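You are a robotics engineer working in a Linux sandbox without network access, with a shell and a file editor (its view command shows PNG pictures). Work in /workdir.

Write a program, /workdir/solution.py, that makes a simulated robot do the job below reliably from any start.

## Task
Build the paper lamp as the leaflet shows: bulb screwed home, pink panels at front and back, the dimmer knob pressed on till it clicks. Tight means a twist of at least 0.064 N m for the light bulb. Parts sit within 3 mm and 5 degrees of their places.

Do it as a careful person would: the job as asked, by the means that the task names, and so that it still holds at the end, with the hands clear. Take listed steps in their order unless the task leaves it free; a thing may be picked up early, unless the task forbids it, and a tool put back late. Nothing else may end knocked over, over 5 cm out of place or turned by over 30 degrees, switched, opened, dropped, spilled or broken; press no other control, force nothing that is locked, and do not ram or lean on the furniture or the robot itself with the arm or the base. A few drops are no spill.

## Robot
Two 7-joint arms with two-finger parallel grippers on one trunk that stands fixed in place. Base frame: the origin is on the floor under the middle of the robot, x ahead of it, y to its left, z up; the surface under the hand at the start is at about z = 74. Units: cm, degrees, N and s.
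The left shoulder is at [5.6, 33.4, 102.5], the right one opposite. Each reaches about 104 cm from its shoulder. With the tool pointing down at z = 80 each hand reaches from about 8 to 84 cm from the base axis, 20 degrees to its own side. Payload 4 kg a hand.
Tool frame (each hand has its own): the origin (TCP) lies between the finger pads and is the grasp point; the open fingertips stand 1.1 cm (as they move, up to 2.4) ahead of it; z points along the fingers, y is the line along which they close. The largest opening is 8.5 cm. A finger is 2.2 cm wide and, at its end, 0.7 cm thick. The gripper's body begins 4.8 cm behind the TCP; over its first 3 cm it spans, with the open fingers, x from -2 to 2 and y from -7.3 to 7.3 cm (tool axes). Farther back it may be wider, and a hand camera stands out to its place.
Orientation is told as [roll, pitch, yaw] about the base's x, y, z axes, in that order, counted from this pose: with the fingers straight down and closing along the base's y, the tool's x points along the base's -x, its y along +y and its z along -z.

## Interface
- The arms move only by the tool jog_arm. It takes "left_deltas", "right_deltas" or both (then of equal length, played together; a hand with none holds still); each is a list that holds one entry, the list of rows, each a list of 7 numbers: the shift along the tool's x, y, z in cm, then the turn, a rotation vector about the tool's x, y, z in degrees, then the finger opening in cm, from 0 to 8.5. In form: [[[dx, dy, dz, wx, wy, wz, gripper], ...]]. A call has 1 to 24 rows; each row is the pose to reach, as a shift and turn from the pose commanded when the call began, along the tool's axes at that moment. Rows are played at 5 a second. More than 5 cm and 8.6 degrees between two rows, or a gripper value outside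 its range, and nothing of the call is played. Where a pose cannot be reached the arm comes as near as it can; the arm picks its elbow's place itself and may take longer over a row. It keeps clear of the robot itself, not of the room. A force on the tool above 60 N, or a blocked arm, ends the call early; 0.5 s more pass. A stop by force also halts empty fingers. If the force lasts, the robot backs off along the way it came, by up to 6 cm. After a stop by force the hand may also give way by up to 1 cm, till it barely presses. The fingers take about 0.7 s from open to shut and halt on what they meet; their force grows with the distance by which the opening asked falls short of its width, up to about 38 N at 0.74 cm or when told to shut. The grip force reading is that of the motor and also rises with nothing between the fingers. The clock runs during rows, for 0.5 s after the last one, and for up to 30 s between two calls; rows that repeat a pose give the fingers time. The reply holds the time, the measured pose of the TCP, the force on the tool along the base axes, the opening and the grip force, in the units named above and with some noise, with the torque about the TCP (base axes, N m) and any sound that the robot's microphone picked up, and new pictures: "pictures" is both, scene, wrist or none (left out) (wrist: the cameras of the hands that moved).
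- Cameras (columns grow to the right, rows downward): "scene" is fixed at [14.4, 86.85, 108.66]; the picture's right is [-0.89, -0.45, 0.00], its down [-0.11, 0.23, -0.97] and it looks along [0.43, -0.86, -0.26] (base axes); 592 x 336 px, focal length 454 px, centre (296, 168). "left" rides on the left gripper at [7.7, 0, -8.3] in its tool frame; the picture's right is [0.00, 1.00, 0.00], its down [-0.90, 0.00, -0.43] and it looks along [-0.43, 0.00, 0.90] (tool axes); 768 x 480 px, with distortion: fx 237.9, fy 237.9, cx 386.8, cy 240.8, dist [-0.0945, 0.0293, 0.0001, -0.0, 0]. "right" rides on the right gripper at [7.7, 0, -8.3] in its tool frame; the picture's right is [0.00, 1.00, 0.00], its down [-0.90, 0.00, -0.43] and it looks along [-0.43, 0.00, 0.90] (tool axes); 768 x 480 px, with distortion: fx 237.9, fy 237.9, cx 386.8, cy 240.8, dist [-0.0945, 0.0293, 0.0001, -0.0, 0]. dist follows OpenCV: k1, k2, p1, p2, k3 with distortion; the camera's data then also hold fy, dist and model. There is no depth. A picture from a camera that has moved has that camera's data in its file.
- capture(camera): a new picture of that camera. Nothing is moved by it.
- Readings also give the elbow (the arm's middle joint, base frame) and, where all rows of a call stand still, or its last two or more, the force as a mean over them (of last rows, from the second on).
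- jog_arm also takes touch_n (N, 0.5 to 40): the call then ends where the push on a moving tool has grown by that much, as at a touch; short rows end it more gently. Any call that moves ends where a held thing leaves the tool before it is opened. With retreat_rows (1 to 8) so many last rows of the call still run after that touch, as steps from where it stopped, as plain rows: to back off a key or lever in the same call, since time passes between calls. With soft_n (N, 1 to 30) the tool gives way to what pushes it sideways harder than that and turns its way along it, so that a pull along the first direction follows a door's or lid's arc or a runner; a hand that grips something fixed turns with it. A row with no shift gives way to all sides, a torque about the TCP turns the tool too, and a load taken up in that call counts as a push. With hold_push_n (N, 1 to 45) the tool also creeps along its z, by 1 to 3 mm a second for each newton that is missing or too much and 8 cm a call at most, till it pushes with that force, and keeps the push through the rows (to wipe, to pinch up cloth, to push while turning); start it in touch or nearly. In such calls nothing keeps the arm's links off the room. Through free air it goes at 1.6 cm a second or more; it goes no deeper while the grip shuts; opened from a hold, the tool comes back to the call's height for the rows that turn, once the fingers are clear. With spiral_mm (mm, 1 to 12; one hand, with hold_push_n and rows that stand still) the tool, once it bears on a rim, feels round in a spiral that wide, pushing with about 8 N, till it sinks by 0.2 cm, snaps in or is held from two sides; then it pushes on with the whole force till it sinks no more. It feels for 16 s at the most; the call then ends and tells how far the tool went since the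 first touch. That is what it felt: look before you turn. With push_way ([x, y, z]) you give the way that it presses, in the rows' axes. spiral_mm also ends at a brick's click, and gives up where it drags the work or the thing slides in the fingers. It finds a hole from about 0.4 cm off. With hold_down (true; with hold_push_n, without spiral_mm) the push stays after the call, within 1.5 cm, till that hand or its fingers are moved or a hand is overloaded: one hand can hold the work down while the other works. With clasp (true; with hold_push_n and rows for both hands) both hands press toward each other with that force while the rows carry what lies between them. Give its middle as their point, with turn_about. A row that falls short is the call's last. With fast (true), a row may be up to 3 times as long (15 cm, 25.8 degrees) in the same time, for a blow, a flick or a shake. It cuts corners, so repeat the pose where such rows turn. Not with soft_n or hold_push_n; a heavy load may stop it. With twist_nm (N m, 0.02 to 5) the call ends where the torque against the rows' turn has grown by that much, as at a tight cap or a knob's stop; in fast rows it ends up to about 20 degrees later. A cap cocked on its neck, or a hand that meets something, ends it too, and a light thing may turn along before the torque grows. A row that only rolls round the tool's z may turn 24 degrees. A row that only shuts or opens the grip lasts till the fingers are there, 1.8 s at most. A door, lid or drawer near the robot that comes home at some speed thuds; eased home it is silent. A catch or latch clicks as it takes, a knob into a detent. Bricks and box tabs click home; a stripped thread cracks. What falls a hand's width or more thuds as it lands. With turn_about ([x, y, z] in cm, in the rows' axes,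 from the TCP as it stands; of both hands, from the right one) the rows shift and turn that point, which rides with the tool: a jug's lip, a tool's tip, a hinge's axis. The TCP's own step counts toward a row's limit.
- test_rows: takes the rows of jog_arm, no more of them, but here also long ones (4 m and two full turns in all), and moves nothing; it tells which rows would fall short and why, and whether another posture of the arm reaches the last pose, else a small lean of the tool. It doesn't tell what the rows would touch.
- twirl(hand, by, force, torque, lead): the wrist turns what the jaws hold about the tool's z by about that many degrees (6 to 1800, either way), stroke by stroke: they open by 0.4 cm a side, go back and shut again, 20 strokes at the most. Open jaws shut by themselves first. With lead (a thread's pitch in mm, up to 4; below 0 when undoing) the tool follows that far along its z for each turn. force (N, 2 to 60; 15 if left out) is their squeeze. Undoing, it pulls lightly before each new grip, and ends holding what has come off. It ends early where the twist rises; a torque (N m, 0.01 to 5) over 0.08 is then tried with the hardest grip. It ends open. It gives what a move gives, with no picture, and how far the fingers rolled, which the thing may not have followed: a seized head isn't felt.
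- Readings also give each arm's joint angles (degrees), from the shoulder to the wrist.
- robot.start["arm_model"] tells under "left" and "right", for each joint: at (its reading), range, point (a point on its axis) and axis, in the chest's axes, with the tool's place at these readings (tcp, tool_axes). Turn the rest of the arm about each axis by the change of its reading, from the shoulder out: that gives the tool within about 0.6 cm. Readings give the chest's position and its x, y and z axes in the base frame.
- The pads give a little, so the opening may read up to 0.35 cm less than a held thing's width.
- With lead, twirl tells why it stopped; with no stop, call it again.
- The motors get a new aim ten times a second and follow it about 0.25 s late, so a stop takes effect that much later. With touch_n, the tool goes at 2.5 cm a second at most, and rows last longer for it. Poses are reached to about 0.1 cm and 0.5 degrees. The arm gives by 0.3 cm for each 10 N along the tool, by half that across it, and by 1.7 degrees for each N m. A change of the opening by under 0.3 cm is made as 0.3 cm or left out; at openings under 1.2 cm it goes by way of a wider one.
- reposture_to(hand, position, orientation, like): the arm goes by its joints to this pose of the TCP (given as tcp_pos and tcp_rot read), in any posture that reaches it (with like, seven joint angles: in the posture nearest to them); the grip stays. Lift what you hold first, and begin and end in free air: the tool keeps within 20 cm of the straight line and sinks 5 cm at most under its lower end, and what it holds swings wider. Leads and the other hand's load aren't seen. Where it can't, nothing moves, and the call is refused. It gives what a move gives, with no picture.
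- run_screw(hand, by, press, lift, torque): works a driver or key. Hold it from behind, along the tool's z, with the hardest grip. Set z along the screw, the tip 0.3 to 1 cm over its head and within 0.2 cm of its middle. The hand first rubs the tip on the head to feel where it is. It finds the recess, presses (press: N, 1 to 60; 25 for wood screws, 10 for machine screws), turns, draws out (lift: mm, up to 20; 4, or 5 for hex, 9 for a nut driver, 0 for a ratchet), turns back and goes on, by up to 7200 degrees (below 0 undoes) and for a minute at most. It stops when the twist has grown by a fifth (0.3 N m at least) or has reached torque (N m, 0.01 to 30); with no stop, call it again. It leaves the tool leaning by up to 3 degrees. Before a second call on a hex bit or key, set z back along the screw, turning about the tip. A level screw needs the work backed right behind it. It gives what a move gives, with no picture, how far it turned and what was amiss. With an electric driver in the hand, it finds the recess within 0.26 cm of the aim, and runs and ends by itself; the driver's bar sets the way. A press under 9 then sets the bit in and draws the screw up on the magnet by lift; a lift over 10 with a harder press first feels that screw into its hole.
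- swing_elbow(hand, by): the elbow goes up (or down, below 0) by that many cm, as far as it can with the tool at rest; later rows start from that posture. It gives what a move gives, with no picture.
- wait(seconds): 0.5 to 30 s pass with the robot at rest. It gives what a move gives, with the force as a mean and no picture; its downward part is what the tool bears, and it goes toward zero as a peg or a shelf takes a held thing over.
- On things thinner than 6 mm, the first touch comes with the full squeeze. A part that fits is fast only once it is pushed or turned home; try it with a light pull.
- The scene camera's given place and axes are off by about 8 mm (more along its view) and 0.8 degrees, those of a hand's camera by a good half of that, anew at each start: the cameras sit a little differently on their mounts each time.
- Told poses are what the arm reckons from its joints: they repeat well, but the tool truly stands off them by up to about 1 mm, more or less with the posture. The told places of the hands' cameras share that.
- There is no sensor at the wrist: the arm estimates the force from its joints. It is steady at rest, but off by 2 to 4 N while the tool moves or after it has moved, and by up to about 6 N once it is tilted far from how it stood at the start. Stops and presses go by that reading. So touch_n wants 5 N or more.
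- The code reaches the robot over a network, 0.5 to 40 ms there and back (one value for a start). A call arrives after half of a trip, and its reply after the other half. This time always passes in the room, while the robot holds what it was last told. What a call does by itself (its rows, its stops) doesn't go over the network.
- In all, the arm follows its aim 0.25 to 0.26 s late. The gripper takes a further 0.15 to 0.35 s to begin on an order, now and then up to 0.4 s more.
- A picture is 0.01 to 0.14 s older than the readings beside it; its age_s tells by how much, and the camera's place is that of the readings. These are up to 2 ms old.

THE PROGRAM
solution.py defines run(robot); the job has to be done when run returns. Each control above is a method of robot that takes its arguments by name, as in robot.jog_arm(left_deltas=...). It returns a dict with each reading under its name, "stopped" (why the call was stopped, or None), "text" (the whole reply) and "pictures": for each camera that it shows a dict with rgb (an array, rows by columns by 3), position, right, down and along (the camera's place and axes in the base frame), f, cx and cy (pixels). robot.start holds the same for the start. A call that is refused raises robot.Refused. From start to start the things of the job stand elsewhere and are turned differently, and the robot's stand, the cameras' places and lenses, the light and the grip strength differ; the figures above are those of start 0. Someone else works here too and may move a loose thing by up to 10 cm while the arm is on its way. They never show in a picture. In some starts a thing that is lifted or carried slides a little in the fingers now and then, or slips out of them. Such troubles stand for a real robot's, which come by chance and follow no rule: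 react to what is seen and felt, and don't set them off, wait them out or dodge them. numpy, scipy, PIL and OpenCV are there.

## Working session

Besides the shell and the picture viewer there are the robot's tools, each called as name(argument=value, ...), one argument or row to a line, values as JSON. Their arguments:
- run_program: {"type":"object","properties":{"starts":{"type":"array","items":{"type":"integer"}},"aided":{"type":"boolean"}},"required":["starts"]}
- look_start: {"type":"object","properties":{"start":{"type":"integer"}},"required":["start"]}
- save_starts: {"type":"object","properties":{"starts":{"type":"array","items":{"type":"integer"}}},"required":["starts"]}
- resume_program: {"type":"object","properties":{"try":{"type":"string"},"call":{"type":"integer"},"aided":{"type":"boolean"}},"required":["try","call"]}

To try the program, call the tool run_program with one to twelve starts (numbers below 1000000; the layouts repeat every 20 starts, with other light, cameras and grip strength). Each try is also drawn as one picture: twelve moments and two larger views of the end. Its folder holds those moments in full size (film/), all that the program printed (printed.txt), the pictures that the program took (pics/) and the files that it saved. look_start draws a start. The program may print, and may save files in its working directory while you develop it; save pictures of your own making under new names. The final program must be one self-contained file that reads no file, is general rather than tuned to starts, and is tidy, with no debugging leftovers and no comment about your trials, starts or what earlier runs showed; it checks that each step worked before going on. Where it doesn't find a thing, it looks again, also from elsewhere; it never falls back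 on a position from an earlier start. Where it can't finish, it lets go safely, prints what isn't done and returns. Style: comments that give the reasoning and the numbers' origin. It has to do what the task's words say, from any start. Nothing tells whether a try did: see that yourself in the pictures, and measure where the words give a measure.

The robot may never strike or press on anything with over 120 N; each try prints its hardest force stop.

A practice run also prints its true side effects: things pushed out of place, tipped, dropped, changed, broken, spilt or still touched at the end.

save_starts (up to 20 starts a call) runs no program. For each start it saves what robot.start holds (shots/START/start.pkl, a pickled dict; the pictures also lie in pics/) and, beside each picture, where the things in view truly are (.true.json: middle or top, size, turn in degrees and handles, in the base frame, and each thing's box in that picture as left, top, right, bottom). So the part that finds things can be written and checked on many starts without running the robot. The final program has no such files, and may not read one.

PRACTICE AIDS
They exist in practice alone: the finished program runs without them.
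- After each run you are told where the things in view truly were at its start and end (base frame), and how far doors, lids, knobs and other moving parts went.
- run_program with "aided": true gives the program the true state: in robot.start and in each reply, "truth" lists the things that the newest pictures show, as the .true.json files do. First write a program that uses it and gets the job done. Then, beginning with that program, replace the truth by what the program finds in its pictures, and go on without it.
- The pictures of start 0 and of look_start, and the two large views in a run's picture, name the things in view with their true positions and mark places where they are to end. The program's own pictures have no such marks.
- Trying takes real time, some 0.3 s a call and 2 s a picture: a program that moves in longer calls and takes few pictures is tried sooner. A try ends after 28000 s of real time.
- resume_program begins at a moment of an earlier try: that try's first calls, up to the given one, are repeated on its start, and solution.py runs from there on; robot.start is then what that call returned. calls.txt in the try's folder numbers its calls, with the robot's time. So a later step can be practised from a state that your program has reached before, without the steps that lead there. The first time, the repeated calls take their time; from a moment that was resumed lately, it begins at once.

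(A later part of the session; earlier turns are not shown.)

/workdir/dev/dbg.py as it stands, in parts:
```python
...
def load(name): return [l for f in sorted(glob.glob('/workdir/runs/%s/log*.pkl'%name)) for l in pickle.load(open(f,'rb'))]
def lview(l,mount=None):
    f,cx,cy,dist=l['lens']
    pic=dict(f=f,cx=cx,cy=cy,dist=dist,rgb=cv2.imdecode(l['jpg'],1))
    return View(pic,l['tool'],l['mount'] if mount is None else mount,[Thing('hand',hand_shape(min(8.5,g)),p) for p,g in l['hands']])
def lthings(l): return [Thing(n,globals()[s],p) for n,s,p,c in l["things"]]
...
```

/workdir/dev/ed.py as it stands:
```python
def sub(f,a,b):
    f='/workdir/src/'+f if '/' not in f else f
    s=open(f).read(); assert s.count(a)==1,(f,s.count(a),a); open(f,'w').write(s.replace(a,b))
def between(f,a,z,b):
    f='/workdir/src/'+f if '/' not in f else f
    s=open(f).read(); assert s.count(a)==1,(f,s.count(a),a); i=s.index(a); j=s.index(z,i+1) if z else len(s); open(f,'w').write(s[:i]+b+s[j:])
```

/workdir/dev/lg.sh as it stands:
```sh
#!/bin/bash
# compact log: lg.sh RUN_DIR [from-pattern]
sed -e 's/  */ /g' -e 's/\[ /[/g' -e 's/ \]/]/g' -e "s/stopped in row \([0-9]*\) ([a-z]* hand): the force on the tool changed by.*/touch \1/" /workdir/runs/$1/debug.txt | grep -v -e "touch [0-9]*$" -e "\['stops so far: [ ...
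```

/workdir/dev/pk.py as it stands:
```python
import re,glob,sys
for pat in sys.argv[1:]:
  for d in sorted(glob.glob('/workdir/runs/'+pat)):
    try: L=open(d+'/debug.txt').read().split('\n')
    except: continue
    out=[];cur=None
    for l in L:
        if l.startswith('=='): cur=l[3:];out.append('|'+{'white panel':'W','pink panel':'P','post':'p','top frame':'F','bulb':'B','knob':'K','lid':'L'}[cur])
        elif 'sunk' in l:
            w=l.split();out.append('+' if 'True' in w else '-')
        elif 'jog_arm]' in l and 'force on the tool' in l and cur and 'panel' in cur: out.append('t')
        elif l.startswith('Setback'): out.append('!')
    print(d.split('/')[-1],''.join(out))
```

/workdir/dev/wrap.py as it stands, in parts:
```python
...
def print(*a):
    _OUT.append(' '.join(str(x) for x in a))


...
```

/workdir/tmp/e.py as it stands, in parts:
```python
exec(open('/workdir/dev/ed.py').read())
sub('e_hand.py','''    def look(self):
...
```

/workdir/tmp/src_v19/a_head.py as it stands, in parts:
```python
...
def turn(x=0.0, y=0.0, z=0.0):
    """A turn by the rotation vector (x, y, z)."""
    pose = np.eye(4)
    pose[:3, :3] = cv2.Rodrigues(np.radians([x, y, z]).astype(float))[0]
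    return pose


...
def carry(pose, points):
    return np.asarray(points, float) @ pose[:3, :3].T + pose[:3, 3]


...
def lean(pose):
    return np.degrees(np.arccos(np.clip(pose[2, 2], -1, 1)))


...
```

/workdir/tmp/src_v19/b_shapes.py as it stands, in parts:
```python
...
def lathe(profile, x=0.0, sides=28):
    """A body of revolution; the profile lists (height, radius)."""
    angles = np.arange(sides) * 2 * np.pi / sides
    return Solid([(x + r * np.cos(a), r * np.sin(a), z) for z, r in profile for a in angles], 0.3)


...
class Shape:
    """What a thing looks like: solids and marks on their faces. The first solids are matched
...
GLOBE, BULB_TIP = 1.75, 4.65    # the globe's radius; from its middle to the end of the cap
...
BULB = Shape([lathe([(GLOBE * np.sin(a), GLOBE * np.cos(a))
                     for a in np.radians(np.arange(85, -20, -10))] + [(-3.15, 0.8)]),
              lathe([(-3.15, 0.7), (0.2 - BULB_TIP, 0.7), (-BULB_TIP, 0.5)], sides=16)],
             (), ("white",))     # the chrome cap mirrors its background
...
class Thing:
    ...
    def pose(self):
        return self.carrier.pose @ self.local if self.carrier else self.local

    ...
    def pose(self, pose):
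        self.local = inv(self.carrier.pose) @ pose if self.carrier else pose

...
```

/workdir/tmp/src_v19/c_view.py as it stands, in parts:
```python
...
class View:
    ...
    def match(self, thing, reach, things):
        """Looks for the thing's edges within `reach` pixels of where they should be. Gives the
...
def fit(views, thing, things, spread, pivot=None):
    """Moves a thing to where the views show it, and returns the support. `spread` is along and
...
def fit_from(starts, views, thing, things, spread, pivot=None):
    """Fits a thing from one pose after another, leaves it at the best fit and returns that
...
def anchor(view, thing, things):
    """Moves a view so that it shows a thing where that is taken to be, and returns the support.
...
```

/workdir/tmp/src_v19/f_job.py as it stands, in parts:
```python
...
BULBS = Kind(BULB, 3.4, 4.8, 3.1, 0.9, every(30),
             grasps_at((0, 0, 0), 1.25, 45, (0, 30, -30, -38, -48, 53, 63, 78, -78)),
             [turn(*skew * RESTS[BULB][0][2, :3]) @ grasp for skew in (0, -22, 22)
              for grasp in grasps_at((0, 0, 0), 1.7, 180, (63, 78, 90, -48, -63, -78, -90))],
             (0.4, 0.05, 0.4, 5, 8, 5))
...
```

View /workdir/tmp/a.png

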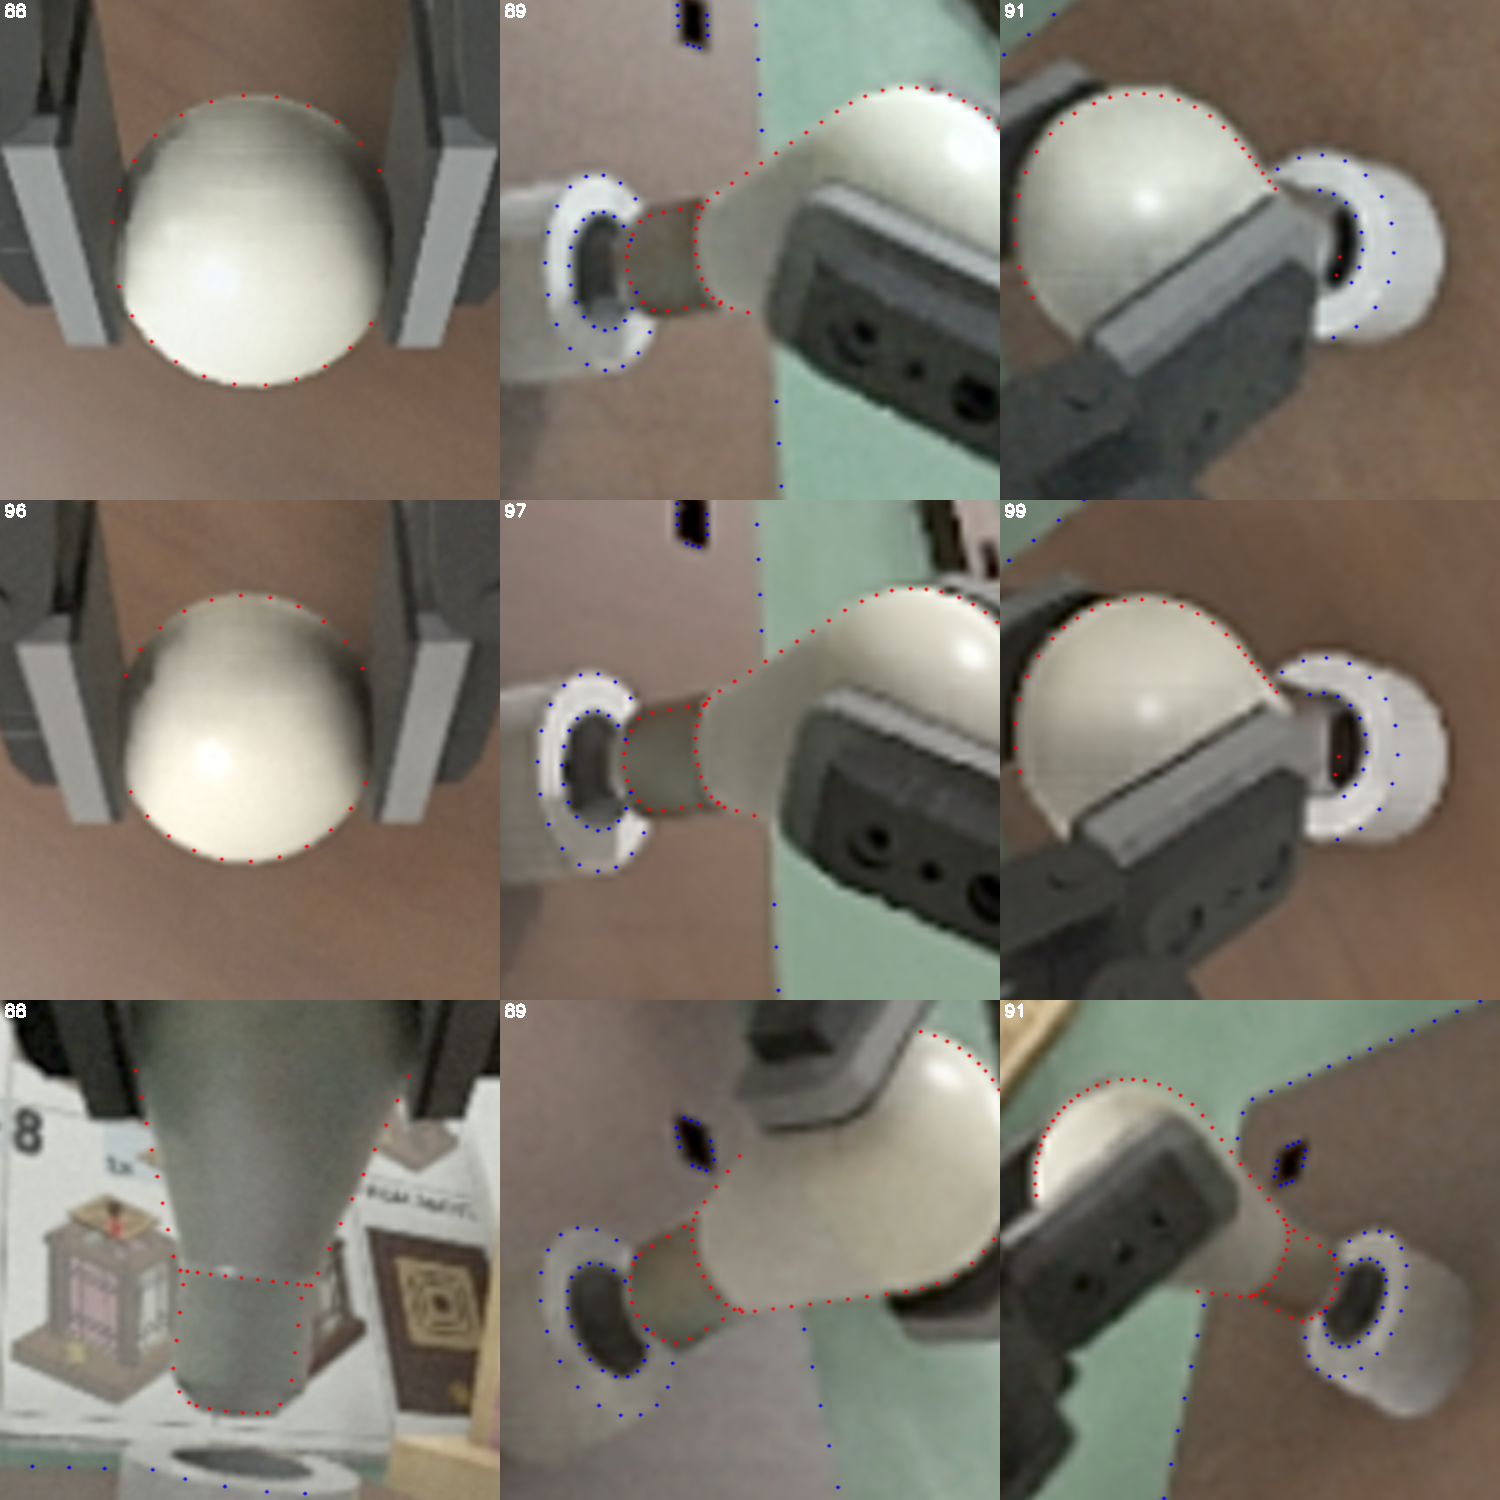

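```bash
cd /workdir && cat > tmp/v3.py <<'EOF'
exec(open('/workdir/dev/dbg.py').read())
cv2.setNumThreads(1)
def mk(a0,zn,rn,R=1.75,rc=None):
    rc=rn-0.03 if rc is None else rc
    return Shape([lathe([(R*np.sin(a),R*np.cos(a)) for a in np.radians(np.r_[np.arange(85,a0+4,-10),a0])]+[(zn,rn)]),
              lathe([(zn,rc),(0.2-BULB_TIP,rc),(-BULB_TIP,rc-.2)],sides=16)],(),("white",))
def triples(names,step=1):
  for name in names:
    L=load(name)
    idx=[i for i,l in enumerate(L) if any(n=='bulb' and c==l['arm'] for n,s,p,c in l['things'])]
    for i in idx[::2][::step]:
        l=L[i];own=lview(l);sides=[lview(L[i+1]),lview(L[i+3])];T=lthings(l)
        pl=[t for t in T if t.name=='plinth'][0];b=[t for t in T if t.name=='bulb'][0]
        fit([own],pl,T,(0.5,0.5,0.1,0.2,0.2,1))
        for s in sides: anchor(s,pl,T)
        tr={x['name']:x for k in range(4) for x in L[i+k]['truth']}
        if 'light bulb' not in tr: continue
        nb=[p for n,s,p,c in L[min(i+4,len(L)-1)]['things'] if n=='bulb'][0]
        held=inv(own.tool)@b.pose
        fit_from([own.tool@turn(y=a)@held for a in (0,6,-6,12,-12,20,-20)],[own]+sides,b,T,BULBS.play,own.tool)
        yield name,i,[own]+sides,T,pl,b,np.array(tr['light bulb']['centre'])-tr['lamp plinth']['centre']-(2,0,0.4),tr['light bulb']['tilt'],tr
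if __name__=='__main__':
    P=[(-15,-3.15,.8,1.75,.7)]+[(a,z,r) for a in (-15,-25) for z in (-3.05,-3.15,-3.25,-3.35) for r in (.72,.76,.8)]
    S=[mk(*p) for p in P]
    out=[]
    names=sys.argv[2:]
    for name,i,views,T,pl,b,tm,tt,tr in itertools.chain(*[triples([n],3 if n.startswith('025') else 2) for n in names]):
        p0=b.pose.copy();row=[]
        for s in S:
            b.shape=s;b.pose=p0
            sup=fit(views,b,T,BULBS.play,views[0].tool)
            rel=inv(pl.pose)@b.pose
            row.append(np.r_[sup,carry(rel,(0,0,-1.45))-tm,lean(rel)-tt,rel[:2,2]*57.3])
        out.append((name,i,np.array(row)))
    pickle.dump((P,out),open(sys.argv[1],'wb'))
EOF
export OMP_NUM_THREADS=1 OPENBLAS_NUM_THREADS=1
(timeout 560 python3 tmp/v3.py tmp/o1.pkl 025_start168 025_start177 024_start164 024_start175 024_start176 024_start178 024_start180 &
timeout 560 python3 tmp/v3.py tmp/o2.pkl 025_start161 024_start168 024_start161 024_start182 024_start183 024_start185 024_start187; wait)
cat > tmp/v4.py <<'EOF'
import pickle,numpy as np,sys
np.set_printoptions(precision=3,suppress=True,linewidth=200)
out=[]
for f in sys.argv[1:]:
    P,o=pickle.load(open(f,'rb'));out+=o
A=np.array([o[2] for o in out]);print(A.shape)
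for k,p in enumerate(P): print(p,'mean',A[:,k,:5].mean(0),'rms',np.sqrt((A[:,k,1:5]**2).mean(0)))
EOF
python3 tmp/v4.py tmp/o1.pkl tmp/o2.pkl
```

```text
(45, 25, 7)
(-15, -3.15, 0.8, 1.75, 0.7) mean [ 0.84   0.005  0.08   0.078 -0.794] rms [0.04  0.104 0.088 2.597]
(-15, -3.05, 0.72) mean [0.856 0.008 0.007 0.049 0.934] rms [0.047 0.046 0.059 1.299]
(-15, -3.05, 0.76) mean [0.864 0.01  0.022 0.053 0.218] rms [0.042 0.046 0.062 0.691]
(-15, -3.05, 0.8) mean [ 0.861  0.011  0.039  0.059 -0.308] rms [0.039 0.057 0.067 0.966]
(-15, -3.15, 0.72) mean [ 0.846  0.007  0.05   0.066 -0.645] rms [0.045 0.068 0.073 1.462]
(-15, -3.15, 0.76) mean [ 0.85   0.007  0.063  0.073 -0.884] rms [0.04  0.084 0.082 2.057]
(-15, -3.15, 0.8) mean [ 0.84   0.005  0.08   0.078 -0.794] rms [0.04  0.104 0.088 2.597]
(-15, -3.25, 0.72) mean [ 0.82   0.003  0.089  0.071 -0.802] rms [0.042 0.117 0.083 2.597]
(-15, -3.25, 0.76) mean [ 0.799 -0.002  0.106  0.076 -0.13 ] rms [0.047 0.136 0.089 2.703]
(-15, -3.25, 0.8) mean [ 0.795 -0.009  0.126  0.078  0.904] rms [0.053 0.158 0.089 3.057]
(-15, -3.35, 0.72) mean [ 0.786 -0.005  0.128  0.072  0.864] rms [0.052 0.167 0.081 2.793]
(-15, -3.35, 0.76) mean [ 0.785 -0.012  0.143  0.076  1.896] rms [0.06  0.188 0.087 3.488]
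(-15, -3.35, 0.8) mean [ 0.786 -0.023  0.164  0.079  2.801] rms [0.064 0.211 0.089 4.292]
(-25, -3.05, 0.72) mean [0.857 0.008 0.007 0.049 0.931] rms [0.047 0.046 0.059 1.298]
(-25, -3.05, 0.76) mean [0.864 0.01  0.022 0.053 0.219] rms [0.042 0.046 0.062 0.692]
(-25, -3.05, 0.8) mean [ 0.861  0.011  0.039  0.059 -0.308] rms [0.039 0.057 0.067 0.966]
(-25, -3.15, 0.72) mean [ 0.846  0.007  0.05   0.066 -0.645] rms [0.045 0.068 0.073 1.462]
(-25, -3.15, 0.76) mean [ 0.85   0.007  0.063  0.073 -0.884] rms [0.04  0.084 0.082 2.058]
(-25, -3.15, 0.8) mean [ 0.84   0.005  0.08   0.078 -0.794] rms [0.04  0.104 0.088 2.597]
(-25, -3.25, 0.72) mean [ 0.82   0.003  0.089  0.071 -0.802] rms [0.042 0.117 0.083 2.597]
(-25, -3.25, 0.76) mean [ 0.799 -0.002  0.106  0.076 -0.13 ] rms [0.047 0.136 0.089 2.703]
(-25, -3.25, 0.8) mean [ 0.795 -0.009  0.126  0.078  0.904] rms [0.053 0.158 0.089 3.056]
(-25, -3.35, 0.72) mean [ 0.786 -0.005  0.128  0.072  0.867] rms [0.052 0.167 0.082 2.797]
(-25, -3.35, 0.76) mean [ 0.785 -0.012  0.143  0.076  1.9  ] rms [0.06  0.188 0.087 3.49 ]
(-25, -3.35, 0.8) mean [ 0.786 -0.023  0.164  0.079  2.797] rms [0.064 0.211 0.089 4.288]
```

```bash
cd /workdir && sed -i 's/^    P=\[.*/    P=[(-15,z,r,R) for R in (1.73,1.75) for z in (-2.9,-2.95,-3.0,-3.05) for r in (.76,.79,.82)]/' tmp/v3.py
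export OMP_NUM_THREADS=1 OPENBLAS_NUM_THREADS=1
(timeout 560 python3 tmp/v3.py tmp/o1.pkl 025_start168 025_start177 024_start164 024_start175 024_start176 024_start178 024_start180 &
timeout 560 python3 tmp/v3.py tmp/o2.pkl 025_start161 024_start168 024_start161 024_start182 024_start183 024_start185 024_start187; wait)
python3 tmp/v4.py tmp/o1.pkl tmp/o2.pkl
```

```text
(45, 24, 7)
(-15, -2.9, 0.76, 1.73) mean [ 0.761  0.016 -0.042  0.073  3.18 ] rms [0.073 0.098 0.084 3.55 ]
(-15, -2.9, 0.79, 1.73) mean [ 0.781  0.018 -0.03   0.072  2.423] rms [0.064 0.083 0.082 2.87 ]
(-15, -2.9, 0.82, 1.73) mean [ 0.802  0.019 -0.021  0.07   1.721] rms [0.055 0.066 0.081 2.242]
(-15, -2.95, 0.76, 1.73) mean [ 0.793  0.017 -0.031  0.07   2.478] rms [0.06  0.08  0.08  2.815]
(-15, -2.95, 0.79, 1.73) mean [ 0.815  0.018 -0.02   0.069  1.725] rms [0.053 0.064 0.079 2.168]
(-15, -2.95, 0.82, 1.73) mean [ 0.825  0.017 -0.007  0.07   1.104] rms [0.048 0.053 0.079 1.55 ]
(-15, -3.0, 0.76, 1.73) mean [ 0.825  0.013 -0.015  0.069  1.564] rms [0.05  0.059 0.079 1.919]
(-15, -3.0, 0.79, 1.73) mean [ 0.835  0.014 -0.002  0.071  0.912] rms [0.045 0.048 0.08  1.318]
(-15, -3.0, 0.82, 1.73) mean [0.834 0.014 0.011 0.076 0.392] rms [0.043 0.045 0.083 0.871]
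(-15, -3.05, 0.76, 1.73) mean [0.838 0.009 0.007 0.074 0.591] rms [0.045 0.044 0.082 0.943]
(-15, -3.05, 0.79, 1.73) mean [0.837 0.01  0.02  0.079 0.092] rms [0.043 0.046 0.085 0.719]
(-15, -3.05, 0.82, 1.73) mean [ 0.835  0.01   0.032  0.083 -0.311] rms [0.04  0.052 0.089 1.031]
(-15, -2.9, 0.76, 1.75) mean [ 0.807  0.018 -0.034  0.047  3.016] rms [0.064 0.086 0.06  3.361]
(-15, -2.9, 0.79, 1.75) mean [ 0.826  0.021 -0.021  0.045  2.154] rms [0.056 0.069 0.058 2.574]
(-15, -2.9, 0.82, 1.75) mean [ 0.841  0.019 -0.009  0.045  1.481] rms [0.049 0.057 0.058 1.908]
(-15, -2.95, 0.76, 1.75) mean [ 0.838  0.017 -0.019  0.042  2.106] rms [0.052 0.065 0.056 2.472]
(-15, -2.95, 0.79, 1.75) mean [ 0.852  0.018 -0.007  0.043  1.447] rms [0.046 0.054 0.056 1.838]
(-15, -2.95, 0.82, 1.75) mean [0.853 0.017 0.006 0.047 0.822] rms [0.043 0.048 0.058 1.23 ]
(-15, -3.0, 0.76, 1.75) mean [ 0.857  0.013 -0.     0.046  1.197] rms [0.045 0.049 0.057 1.533]
(-15, -3.0, 0.79, 1.75) mean [0.861 0.014 0.013 0.049 0.579] rms [0.042 0.046 0.059 0.967]
(-15, -3.0, 0.82, 1.75) mean [0.857 0.014 0.026 0.053 0.073] rms [0.039 0.048 0.062 0.782]
(-15, -3.05, 0.76, 1.75) mean [0.864 0.01  0.022 0.053 0.218] rms [0.042 0.046 0.062 0.691]
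(-15, -3.05, 0.79, 1.75) mean [ 0.861  0.011  0.034  0.057 -0.18 ] rms [0.04  0.053 0.066 0.816]
(-15, -3.05, 0.82, 1.75) mean [ 0.858  0.011  0.048  0.062 -0.555] rms [0.038 0.065 0.07  1.339]
```

```bash
cd /workdir && python3 - <<'EOF'
exec(open('dev/ed.py').read())
sub('b_shapes.py','''+ [(-3.15, 0.8)]),
              lathe([(-3.15, 0.7), (0.2 - BULB_TIP, 0.7), (-BULB_TIP, 0.5)], sides=16)],''','''+ [(-3.05, 0.76)]),
              lathe([(-3.05, 0.74), (0.2 - BULB_TIP, 0.74), (-BULB_TIP, 0.54)], sides=16)],''')
EOF
W=190 dev/lg.sh 024_start180 | grep -n -e '^==' -e near -e found -e plan -e Setback| head -70; ls runs/024_start180 | head -20; cat runs/024_start180/printed.txt
```

```text
5:found plinth [57.91 -5.51 76.83 -0.17 -0.11 -0.05]
20:found post holder [69.71 20.07 76.15 0.13 0.06 -91.69]
21:found panel rack [63.96 -36.71 76.55 0.01 -0. 83.]
23:found top frame [43.98 16.69 73.97 0.1 -0.05 23.64]
24:found lid [45.59 38.52 74.52 0. 0. 76.94]
25:found bulb [58.16 12.47 75.65 -29.87 73.87 36.88]
26:found knob [61.03 -22.26 73.91 0. 0. -0.02]
27:== bulb
28: plan NONE 10
30: plan left [58.16 12.47 76.9 0. -0. 224.03] [37.37 -6.38 76.91 -0. -0. 134.03] grasp [-1.2 0. 0.3 139.9 -0. 113.3]
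32: near 1.00 [-0. 0.03 -0.09 1.1 -0.02 -0.23]
34: near 1.00 [0.02 0.01 -0.02 0.29 -0.02 -0.06]
44: plan right [37.97 -6.84 76.72 21.36 21.06 -45.4] [56.9 -4.87 82.93 0.43 -47.95 0.51] grasp [-0.9 0. 0.8 0. 132. 0.]
46: near 0.82 [0.02 0. -0.02 -0.85 -0. 0.18]
48: near 0.84 [0.03 0. 0. -0.21 -0. 0.04]
79:== knob
80: plan right [61.03 -22.26 76.6 0. 0. -120.02] [48.68 -4.96 79.36 0.04 0. -164.83] grasp [0. 0. 2.7 178.5 23.5 -0.]
83:Setback: the knob is not where it was.
93: plan right [55.68 -19.82 76.59 -0. -0. -119.28] [48.65 -5. 79.3 -0.04 -0.04 -165.23] grasp [0. 0. 2.7 178.5 23.5 -0.]
95: near 0.95 [0.12 -0.08 -0.01 -0. 0. -0.47]
97: near 0.97 [0.01 -0.02 0.01 -0. 0. 0.9]
117:== post
118: plan right [69.52 14.81 89.35 37.98 -1.43 -272.15] [63.12 -9.99 89.81 0.15 -37.95 0.32] grasp [0. 0. 13.3 0. 142. -0.]
120: near 0.89 [-0.18 0.04 -0. 0.18 -0.03 0.26]
122: near 0.85 [0. -0. -0. 0.05 -0.03 0.01]
137:== post
138: plan left [69.7 20.19 89.34 -0.06 -0.24 88.12] [63.01 0.26 89.73 -0.09 -0.01 180.31] grasp [0. 0. 13.3 -180. 0. 0.]
140: near 0.91 [0.05 -0.03 0.07 -0.26 -0.04 -0.3]
142: near 0.89 [0.02 0.02 -0.01 -0.04 -0.03 0.02]
157:== post
158: plan left [69.96 25.33 89.39 -0.12 0.06 87.85] [52.63 -10.14 89.83 -0.15 -0.06 179.74] grasp [0. 0. 13.3 -180. 0. 0.]
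160: near 0.91 [-0.03 -0.03 -0.03 -0.05 0.01 -0.02]
162: near 0.90 [0.01 0.02 0.02 0.02 -0.02 0.06]
177:== post
178: plan left [70.14 30.55 89.37 -0.13 0.09 177.9] [52.7 0.34 89.71 -0.17 0.01 179.67] grasp [0. 0. 13.3 -180. 0. 0.]
180: near 0.78 [0.04 -0.01 0.05 0.09 -0.01 0.18]
182: near 0.80 [-0. 0.03 0.01 0.09 -0.01 -0.1]
197:== white panel
198: plan right [63.14 -43.93 87.17 -1.82 -14.91 -186.98] [57.88 0.23 89.1 -0.08 -15.05 -180.17] grasp [0. 0. 12.6 178.5 -0. 23.5]
200: near 0.98 [-0.03 0.2 0. -0. 0.01 0.04]
202: near 1.00 [0.02 -0.01 -0.02 0. 0.01 0.02]
221:== white panel
222: plan right [64.11 -34.39 87.16 -0.02 -0.02 -186.93] [57.95 -10.16 89.16 -0.03 0.08 -179.71] grasp [0. 0. 12.6 -180. 0. 0.]
224: near 0.85 [0.18 -0.07 -0.02 0. -0.01 -0.15]
226: near 0.84 [-0.03 0.03 -0.04 -0. -0.01 0.16]
245:== pink panel
246: plan right [64.75 -29.48 87.09 -1.81 -14.91 -186.91] [63.1 -4.95 89.1 15.01 -0.04 -89.77] grasp [0. 0. 12.6 178.5 -0. 23.5]
248: near 0.99 [-0.01 -0.04 0.07 0.02 0.01 0.03]
250: near 0.99 [-0.02 -0.01 0. 0. 0. -0.06]
269:== pink panel
270: plan right [63.64 -39.04 87.16 -0.02 0. -186.93] [52.69 -5.01 89.09 0.04 -0.09 -89.82] grasp [0. 0. 12.6 -180. 0. 0.]
272: near 0.72 [-0.23 0.22 -0.06 -0. -0. 0.67]
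274: near 0.82 [-0.04 -0.09 0.01 0. 0.01 -0.22]
299:== top frame
300: plan left [48.83 18.81 76.55 0.11 -0.03 113.64] [57.92 0.44 93.11 0.02 0.12 180.02] grasp [0. 5.3 2.6 -180. 0. 0.]
302: near 0.61 [0.37 0.21 -0.04 -0.03 -0.03 -0.57]
304: near 0.63 [-0.01 0.03 -0.01 -0.07 -0.04 0.01]
319:== lid
320: plan left [46.19 38.38 77.83 3.39 14.61 166.94] [57.28 -5. 95.02 -0.01 -15.06 -0.44] grasp [-0.6 0. 3.3 0. 165. -0.]
322: near 0.99 [0.09 0.01 0.01 -0. 0.01 -0.09]
324: near 0.95 [0.02 -0.05 0.02 0. 0.02 -0.03]
calls.txt
debug.txt
film
film.png
log00.pkl
log01.pkl
log02.pkl
log03.pkl
pics
printed.txt
solution.py
Setback: the knob is not where it was.
The lamp is built.
calls 811 pictures 145 real 1078 cpu 70
```

```bash
cd /workdir && cat > tmp/q.py <<'EOF'
exec(open('/workdir/dev/dbg.py').read())
L=load(sys.argv[1]);last={}
for i,l in enumerate(L):
    for x in l['truth'] or ():
        if any(k in x['name'] for k in sys.argv[2:]):
            v=(x['centre'],x['yaw'],x['tilt'])
            if last.get(x['name'])!=v: print(i,l['call'],l['t'],x['name'],v)
            last[x['name']]=v
            last[x['name']+'_i']=i
print([ (i,l['call']) for i,l in enumerate(L) if any('holder' in x['name'] for x in l['truth'] or ())])
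EOF
python3 tmp/q.py 024_start180 holder rack plinth
```

```text
0 8 8.4 panel holder ([63.9, -36.8, 75.3], -97.0, 0)
0 8 8.4 lamp plinth ([55.9, -5.0, 76.2], -90.0, 0)
0 8 8.4 post holder ([69.7, 20.0, 75.1], -92.0, 0)
36 202 340.4 lamp plinth ([55.9, -4.9, 76.2], -90.0, 0)
81 472 629.8 post holder ([69.3, 18.5, 75.1], -91.0, 0)
95 548 715.5 panel holder ([63.9, -36.6, 75.3], -97.0, 0)
109 627 801.1 panel holder ([63.8, -36.9, 75.3], -97.0, 0)
[(0, 8), (1, 12), (2, 15), (3, 18), (4, 21), (5, 24), (6, 30), (7, 33), (8, 36), (9, 39), (10, 46), (11, 50), (12, 54), (13, 58), (14, 65), (15, 69), (16, 87), (17, 92), (18, 97), (19, 104), (20, 109), (21, 114), (22, 122), (23, 126), (24, 138), (25, 140), (26, 145), (27, 147), (28, 151), (29, 153), (30, 158), (31, 160), (32, 166), (33, 168), (34, 182), (35, 184), (36, 202), (37, 204), (38, 210), (39, 217), (40, 222), (41, 227), (42, 232), (43, 237), (44, 242), (45, 250), (46, 254), (47, 266), (48, 268), (49, 272), (50, 274), (51, 285), (52, 287), (53, 296), (54, 298), (55, 317), (56, 321), (57, 334), (58, 336), (59, 340), (60, 342), (61, 353), (62, 355), (63, 364), (64, 368), (65, 380), (66, 382), (67, 391), (68, 393), (69, 399), (70, 401), (71, 409), (72, 413), (73, 425), (74, 427), (75, 435), (76, 437), (77, 448), (78, 450), (79, 456), (80, 460), (81, 472), (82, 474), (83, 488), (84, 490), (85, 501), (86, 503), (87, 511), (88, 515), (89, 527), (90, 529), (91, 533), (92, 535), (93, 539), (94, 541), (95, 548), (96, 550), (97, 556), (98, 560), (99, 575), (100, 577), (101, 581), (102, 583), (103, 592), (104, 594), (105, 601), (106, 603), (107, 609), (108, 613), (109, 627), (110, 629), (111, 633), (112, 635), (113, 643), (114, 645), (115, 652), (116, 654), (117, 662), (118, 666), (119, 678), (120, 680), (121, 687), (122, 689), (123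, 699), (124, 701), (125, 710), (126, 712), (127, 719), (128, 721), (129, 729), (130, 733), (131, 745), (132, 747), (133, 754), (134, 756), (135, 762), (136, 764), (137, 770), (138, 774), (139, 789), (140, 791), (141, 796), (142, 798), (143, 804), (144, 806)]
```

```bash
cd /workdir && sed -n 458,474p runs/024_start180/calls.txt | cut -c1-330; W=190 dev/lg.sh 024_start180 | sed -n 177,197p
```

```text
458 616.0 s jog_arm
459 617.0 s wait
460 617.0 s capture
461 617.9 s jog_arm
462 619.8 s jog_arm
463 620.5 s jog_arm
464 622.1 s jog_arm
465 623.6 s jog_arm
466 623.7 s test_rows
467 626.2 s jog_arm
468 626.9 s jog_arm
469 627.5 s test_rows
470 628.8 s jog_arm
471 629.8 s wait
472 629.9 s capture
473 630.9 s wait
474 631.0 s capture
== post
 plan left [70.14 30.55 89.37 -0.13 0.09 177.9] [52.7 0.34 89.71 -0.17 0.01 179.67] grasp [0. 0. 13.3 -180. 0. 0.]
 look 79 left call 456 t 613.2 [70. 30.6 96.4 -0.2 0. 178.1] q [10 52 26 43 -20 89 9] [90. -13.] elbow 128
 near 0.78 [0.04 -0.01 0.05 0.09 -0.01 0.18]
 look 80 left call 460 t 617.0 [70. 30.5 93. -0.2 0. 178.1] q [12 53 28 48 -22 84 10] [85. -14.] elbow 128
 near 0.80 [-0. 0.03 0.01 0.09 -0.01 -0.1]
 look 81 left call 472 t 629.8 [52.7 0.3 93.8 -0.2 0. 179.5] q [49 42 28 69 -19 74 -21] [77. -54.] elbow 134
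 look 82 right call 474 t 630.9 [53. -14.4 92. 53.7 31.1 -180.] q [-13 59 -17 68 -36 91 11] [86. 2.] elbow 124
 lamp 0.72 0.68 [57.86 -5. 76.51 0.05 -0.15 -0.07]
 gauge 0.90 [-0.19 -0.02 2.15 1.91 1.54 -0.1] off [0.21 0.5 1.87 1.65 -1.39 -0.33]
 look 83 left call 488 t 643.7 [52.9 0.2 94. -1.7 1.3 180.] q [48 42 28 68 -21 75 -20] [77. -53.] elbow 134
 look 84 right call 490 t 644.8 [47.3 -15. 89.8 60.9 10.4 -180.2] q [-26 50 -23 102 -46 64 40] [56. 31.] elbow 130
 lamp 0.78 0.74 [57.89 -4.98 76.5 0.1 -0.08 -0.16]
 gauge 0.81 [0.01 -0.01 0. -0.18 -0.02 -0.06] off [0.04 -0.11 2.04 -0.07 -0.14 0.34]
 peck [-0.03 0.01 2.12 0.13 0.26 0.33] [0.1, -1.4, -1.2]
 sunk True -0.04 [0.8, 0.7, 1.0]
 look 85 left call 501 t 658.4 [52.9 0.4 98.9 -1.5 1.7 180.] q [47 40 28 62 -20 83 -22] [84. -51.] elbow 134
 look 86 right call 503 t 659.5 [47.3 -15. 89.8 60.9 10.4 -180.2] q [-26 50 -23 102 -46 64 40] [56. 31.] elbow 130
 lamp 0.79 0.78 [57.87 -4.97 76.5 -0.03 -0.05 -0.17]
 check 0.79 [-0.05 -0.01 -0.03 -0.16 0.06 0.82]
== white panel
```

```bash
cd /workdir && python3 - <<'EOF'
import glob,re,numpy as np
n=0
for f in sorted(glob.glob('runs/*/debug.txt')):
    cur=None;n+=1
    for l in open(f):
        if l.startswith('=='): cur=l[3:].strip()
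        m=re.match(r'\s*gauge ([\d.]+) \[([^\]]*)\]',l)
        if m:
            v=np.array(m.group(2).split(),float)
            if cur!='bulb' and (abs(v[2])>0.6 or abs(v[3:5]).max()>5): print(f.split('/')[1],cur,m.group(1),v)
        if 'Setback' in l: print('    ',f.split('/')[1],l.strip())
print(n)
EOF
```

```text
     013_start0 Setback: the pink panel slipped out of the fingers.
     013_start8 Setback: the bulb is not where it was.
     015_start27 Setback: the plinth is not where it was.
     015_start27 Setback: the top frame slipped out of the fingers.
     015_start29 Setback: the bulb does not sit right.
     015_start30 Setback: the bulb does not sit right.
     015_start35 Setback: the bulb does not sit right.
     015_start38 Setback: the post does not sit right.
015_start38 pink panel 0.83 [ 0.81  0.    1.56 -0.2  -0.23 -0.35]
     017_start100 Setback the bulb slipped out of the fingers
     017_start101 Setback the lid is not where it was
     017_start104 Setback the lid is not where it was
018_start0 post 0.79 [ 0.04  0.09  2.16  2.35 -2.89 -0.43]
018_start0 white panel 0.85 [-0.35 -0.15  1.12 -0.36  1.48  0.11]
018_start0 pink panel 0.84 [-0.38 -0.08  0.76 -0.45  1.49 -1.04]
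018_start100 pink panel 0.41 [  0.91  -0.03   0.75  -1.15 -14.66  -0.21]
018_start100 pink panel 0.44 [-0.38  0.01  1.01 -1.13 -0.78  0.1 ]
     018_start100 Setback: the pink panel does not go into its seat.
018_start101 white panel 0.88 [ 0.05 -0.    1.    0.04 -0.33  0.05]
     018_start104 Setback: the bulb slipped out of the fingers.
018_start104 white panel 0.92 [ 0.17  0.04  1.83  0.06  0.19 -0.43]
     019_start121 Setback: the bulb is not where it was.
     019_start121 Setback: the post slipped out of the fingers.
     019_start121 Setback: the post slipped out of the fingers.
     019_start123 Setback: the knob slipped out of the fingers.
     019_start123 Setback: the post slipped out of the fingers.
     019_start123 Setback: the post slipped out of the fingers.
     019_start127 Setback: the knob is not where it was.
     019_start127 Setback: the post slipped out of the fingers.
     019_start134 Setback: the knob is not where it was.
     019_start134 Setback: the post slipped out of the fingers.
     019_start134 Setback: the fingers missed the post.
019_start134 post 0.75 [-0.15 -0.01  1.37 -0.68  2.76 -1.23]
     019_start134 Setback: the post slipped out of the fingers.
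     019_start134 Setback: the white panel slipped out of the fingers.
019_start134 white panel 0.85 [-0.78  0.13  1.29  0.65  0.57  0.06]
019_start134 pink panel 0.57 [-1.45 -0.15  1.53  0.6  -6.28 -0.54]
019_start134 pink panel 0.79 [ 0.72  0.02 -1.21 -1.47  1.84  1.37]
019_start134 pink panel 0.63 [-1.47 -0.09  1.14  0.5  -5.08 -0.76]
019_start134 pink panel 0.59 [ 1.15  0.1  -1.4  -0.69  4.46  0.63]
019_start134 pink panel 0.57 [-1.4  -0.12  1.25  0.32 -4.06 -0.23]
     019_start134 Setback: the pink panel does not go into its seat.
     019_start138 Setback: the knob is not where it was.
     019_start138 Setback: the post slipped out of the fingers.
020_start100 white panel 0.93 [-0.21 -0.01  0.61 -0.09  0.03  0.01]
     021_start150 Setback: the pink panel slipped out of the fingers.
021_start150 pink panel 0.87 [-6.20e-01  3.00e-02  3.29e+00 -2.08e+00 -3.67e+01  1.00e-02]
     021_start154 Setback: the bulb slipped out of the fingers.
     021_start154 Setback: the knob is not where it was.
022_start167 top frame 0.46 [-0.2  -0.07 -0.14  0.31  5.46 -0.41]
024_start161 post 0.79 [-0.02  0.02  1.62  0.46  0.11 -0.13]
024_start164 post 0.89 [  1.8    0.02   1.41  -0.09 -13.54   0.24]
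024_start164 white panel 0.95 [ 0.02  0.03  0.93  0.2  -0.22 -0.03]
     024_start180 Setback: the knob is not where it was.
024_start180 post 0.90 [-0.19 -0.02  2.15  1.91  1.54 -0.1 ]
     024_start182 Setback: the knob is not where it was.
024_start182 pink panel 0.95 [ 0.2  -0.02  1.8  -0.08 -0.08 -0.13]
024_start182 pink panel 0.91 [-0.1   0.01  3.37 -1.43 -3.72 -0.44]
     024_start187 Setback: the top frame is not where it was.
79
```

```bash
cd /workdir && W=170 dev/lg.sh 024_start182 | grep -v look | grep -n -B14 -A14 '3.37'; python3 dev/pk.py '024*'
```

```text
134- gauge 0.95 [0.2 -0.02 1.8 -0.08 -0.08 -0.13] off [0.16 -0.02 15.74 -0.21 0.14 -0.18]
135- lamp 0.71 0.73 [47.78 -5.09 76.35 0.02 0.03 -0.2]
136- gauge 0.96 [-0.01 -0. 0.01 0.03 -0.02 0.07] off [-0.08 0.05 14.48 -0.19 0.42 0.17]
137- peck [-0.04 -0. 14.59 0.01 -0.08 -0.33] [0.2, 0.0, -0.1]
138- lamp 0.72 0.73 [47.76 -5.07 76.31 0.07 -0. -0.13]
139- gauge 0.98 [0.02 0.01 -0. -0.06 -0.02 -0.12] off [0.02 -0.02 12.97 -0.02 -0. -0.28]
140- sunk True 0.16 [-0.5, 0.5, 1.8]
141- lamp 0.70 0.68 [47.79 -5.06 76.39 0.08 -0.07 -0.18]
142- check 0.79 [-0.04 -0.09 0.09 -0.35 0.14 -0.35]
143-== pink panel
144- plan right [58.74 -20.77 86.9 -0.02 0.01 -181.] [42.58 -5.06 88.98 0.08 -0.07 -90.18] grasp [0. 0. 12.6 -180. 0. 0.]
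145- near 0.81 [-0.02 0.02 0.06 -0.01 0.06 0.16]
146- near 0.79 [0. -0.08 0.05 0.01 -0. -0.21]
147- lamp 0.54 0.69 [47.83 -5.07 76.32 0.07 0.19 -0.3]
148: gauge 0.91 [-0.1 0.01 3.37 -1.43 -3.72 -0.44] off [-0.94 -0.23 14.33 -1.52 3.79 0.34]
149- lamp 0.55 0.77 [47.81 -5.04 76.31 0.13 0.21 -0.16]
150- gauge 0.93 [0.15 0.02 -0.06 0.06 -0.32 -0.08] off [0.04 0.08 14.61 0.5 0.26 -0.12]
151- peck [0.07 0.03 14.59 -0.2 -0.03 -0.16] [0.7, 1.0, 0.6]
152- lamp 0.62 0.75 [47.79 -5.05 76.34 0.11 0.07 -0.12]
153- gauge 0.95 [0.08 0. -0.01 0.03 -0.11 0.17] off [0.11 -0.01 13.1 0.08 0.06 0.14]
154- sunk True 0.18 [0.8, -1.3, 1.0]
155- lamp 0.61 0.74 [47.79 -5.06 76.39 0.03 0.12 -0.38]
156- check 1.00 [-0.02 0.29 0.08 0.81 -0.05 0.01]
157-== top frame
158- plan left [40.88 16.3 76.54 9.67 2.47 104.38] [48.27 0.23 93.13 0.09 10.11 179.62] grasp [0.4 5.3 2.7 -179.3 0. 15.7]
159- near 0.64 [-0.13 0.1 0.15 -0.04 0.01 0.13]
160- near 0.62 [0.02 -0.01 0.04 -0.02 -0.02 -0.04]
161- lamp 0.57 0.67 [47.9 -5.08 76.54 -0.06 -0.11 -0.59]
162- gauge 0.60 [-0.06 -0.01 -0.05 0.02 -0.32 0.15] off [-0.1 -0.06 3.93 0.14 0.54 -0.08]
163- lamp 0.59 0.61 [47.85 -5.11 76.6 -0.06 -0.04 -0.4]
164- gauge 0.65 [-0.01 0.01 -0.01 -0.02 -0.06 -0.02] off [0.02 0.04 2.13 -0.06 -0.18 -0.22]
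165- peck [-0.02 -0.01 2.11 0.04 -0.18 0.27] [0.2, 0.4, 0.7]
166- sunk True 0.00 [0.4, 1.1, 2.1]
167- lamp 0.50 0.60 [47.86 -5.04 76.59 0.1 -0.27 -0.85]
168- check 0.70 [0.01 -0.01 -0.03 0.08 0.29 0.51]
169-== lid
170- plan left [43.45 30.03 77.76 -0.93 14.97 183.6] [47.15 -5.06 95.1 -0.12 -15.27 -0.86] grasp [-0.6 0. 3.3 0. 165. -0.]
171- near 0.85 [0.11 -0.1 0.13 -0. -0.01 0.09]
172- near 0.87 [0.01 -0. 0.05 0. -0.01 0.03]
173- lamp 0.65 0.72 [47.93 -5.1 76.57 0.08 -0.13 -0.5]
174: gauge 0.66 [0.13 0.05 -0.19 2.35 -1.17 0.24] off [-0.37 -0.03 3.37 -2.49 -1.54 -1.09]
175- lamp 0.66 0.66 [47.94 -5.06 76.55 0.16 -0.1 -0.41]
176- gauge 0.92 [0.04 -0.01 0. -0.08 -0.46 0.25] off [0.02 -0.04 1.11 0.09 -0.22 -0.37]
177- peck [-0.02 0.04 1.1 -0. -0.22 0.11] [0.3, 1.6, 0.0]
178- sunk True 0.05 [-0.4, 1.5, 5.5]
179- lamp 0.64 0.68 [47.96 -5.09 76.55 0.11 -0.23 -0.48]
180- check 0.96 [-0.02 0.06 0.03 0.1 -0.06 0.2]
181-The lamp is built.
182-calls 725 pictures 134 real 956 cpu 56
024_start161 |B----+|K+|p+|p+|p+|p+|Wt+|Wt+|P+|P+|F+|L+
024_start164 |B---+|K+|p+|p+|p+|p+|Wt+|Wt+|P+|Pt+|F+|L+
024_start168 |B-----------+|K+|p+|p+|p+|p+|Wt+|Wt+|P+|Pt+|F+|L+
024_start175 |B-+|K+|p+|p+|p+|p+|Wt+|Wt+|Pt+|Pt+|F+|L+
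024_start176 |B+|K+|p+|p+|p+|p+|Wt+|Wt+|P+|P+|F+|L+
024_start177 |B+|K+|p+|p+|p+|p+|Wt+|Wt+|P+|Pt+|F+|L+
024_start178 |B-+|K+|p+|p+|p+|p+|W+|Wt+|P+|Pt+|F+|L+
024_start180 |B+|K!+|p+|p+|p+|p+|Wt+|Wt+|P+|Pt-t+|F+|L+
024_start182 |B+|K!+|p+|p+|p+|p+|Wt+|Wt+|Pt+|Pt+|F+|L+
024_start183 |B+|K+|p+|p+|p+|p+|Wt+|Wt+|P+|Pt+|F+|L+
024_start185 |B+|K+|p+|p+|p+|p+|W+|Wt+|P+|Pt+|F+|L+
024_start187 |B-+|K+|p+|p+|p+|p+|Wt+|Wt+|Pt-+|Pt+|F!+|L+
```

```bash
cd /workdir && cat dev/p1.py; ls shots | head -30
```

```text
exec(open('/workdir/dev/dbg.py').read())
class R:
    Refused=Exception
    def __init__(s,st): s.start=st
def bench_from(l):
    st=pickle.load(open('/workdir/shots/0/start.pkl','rb'));b=Bench(R(st))
    kinds={'BULB':BULBS,'KNOB':KNOBS,'POST':POSTS,'PANEL':PANELS,'FRAME':FRAMES,'LID':LIDS}
    b.things=[]
    for n,s,p,c in l['things']:
        t=Part(n,kinds[s],p) if s in kinds else Thing(n,globals()[s],p)
        b.things.append(t)
        if s=='PLINTH': b.plinth=t;b.table=p[2,3]-PLINTH_THICK
    return b
0
1
10
11
12
13
14
15
16
17
18
19
2
3
4
5
6
7
8
9
```

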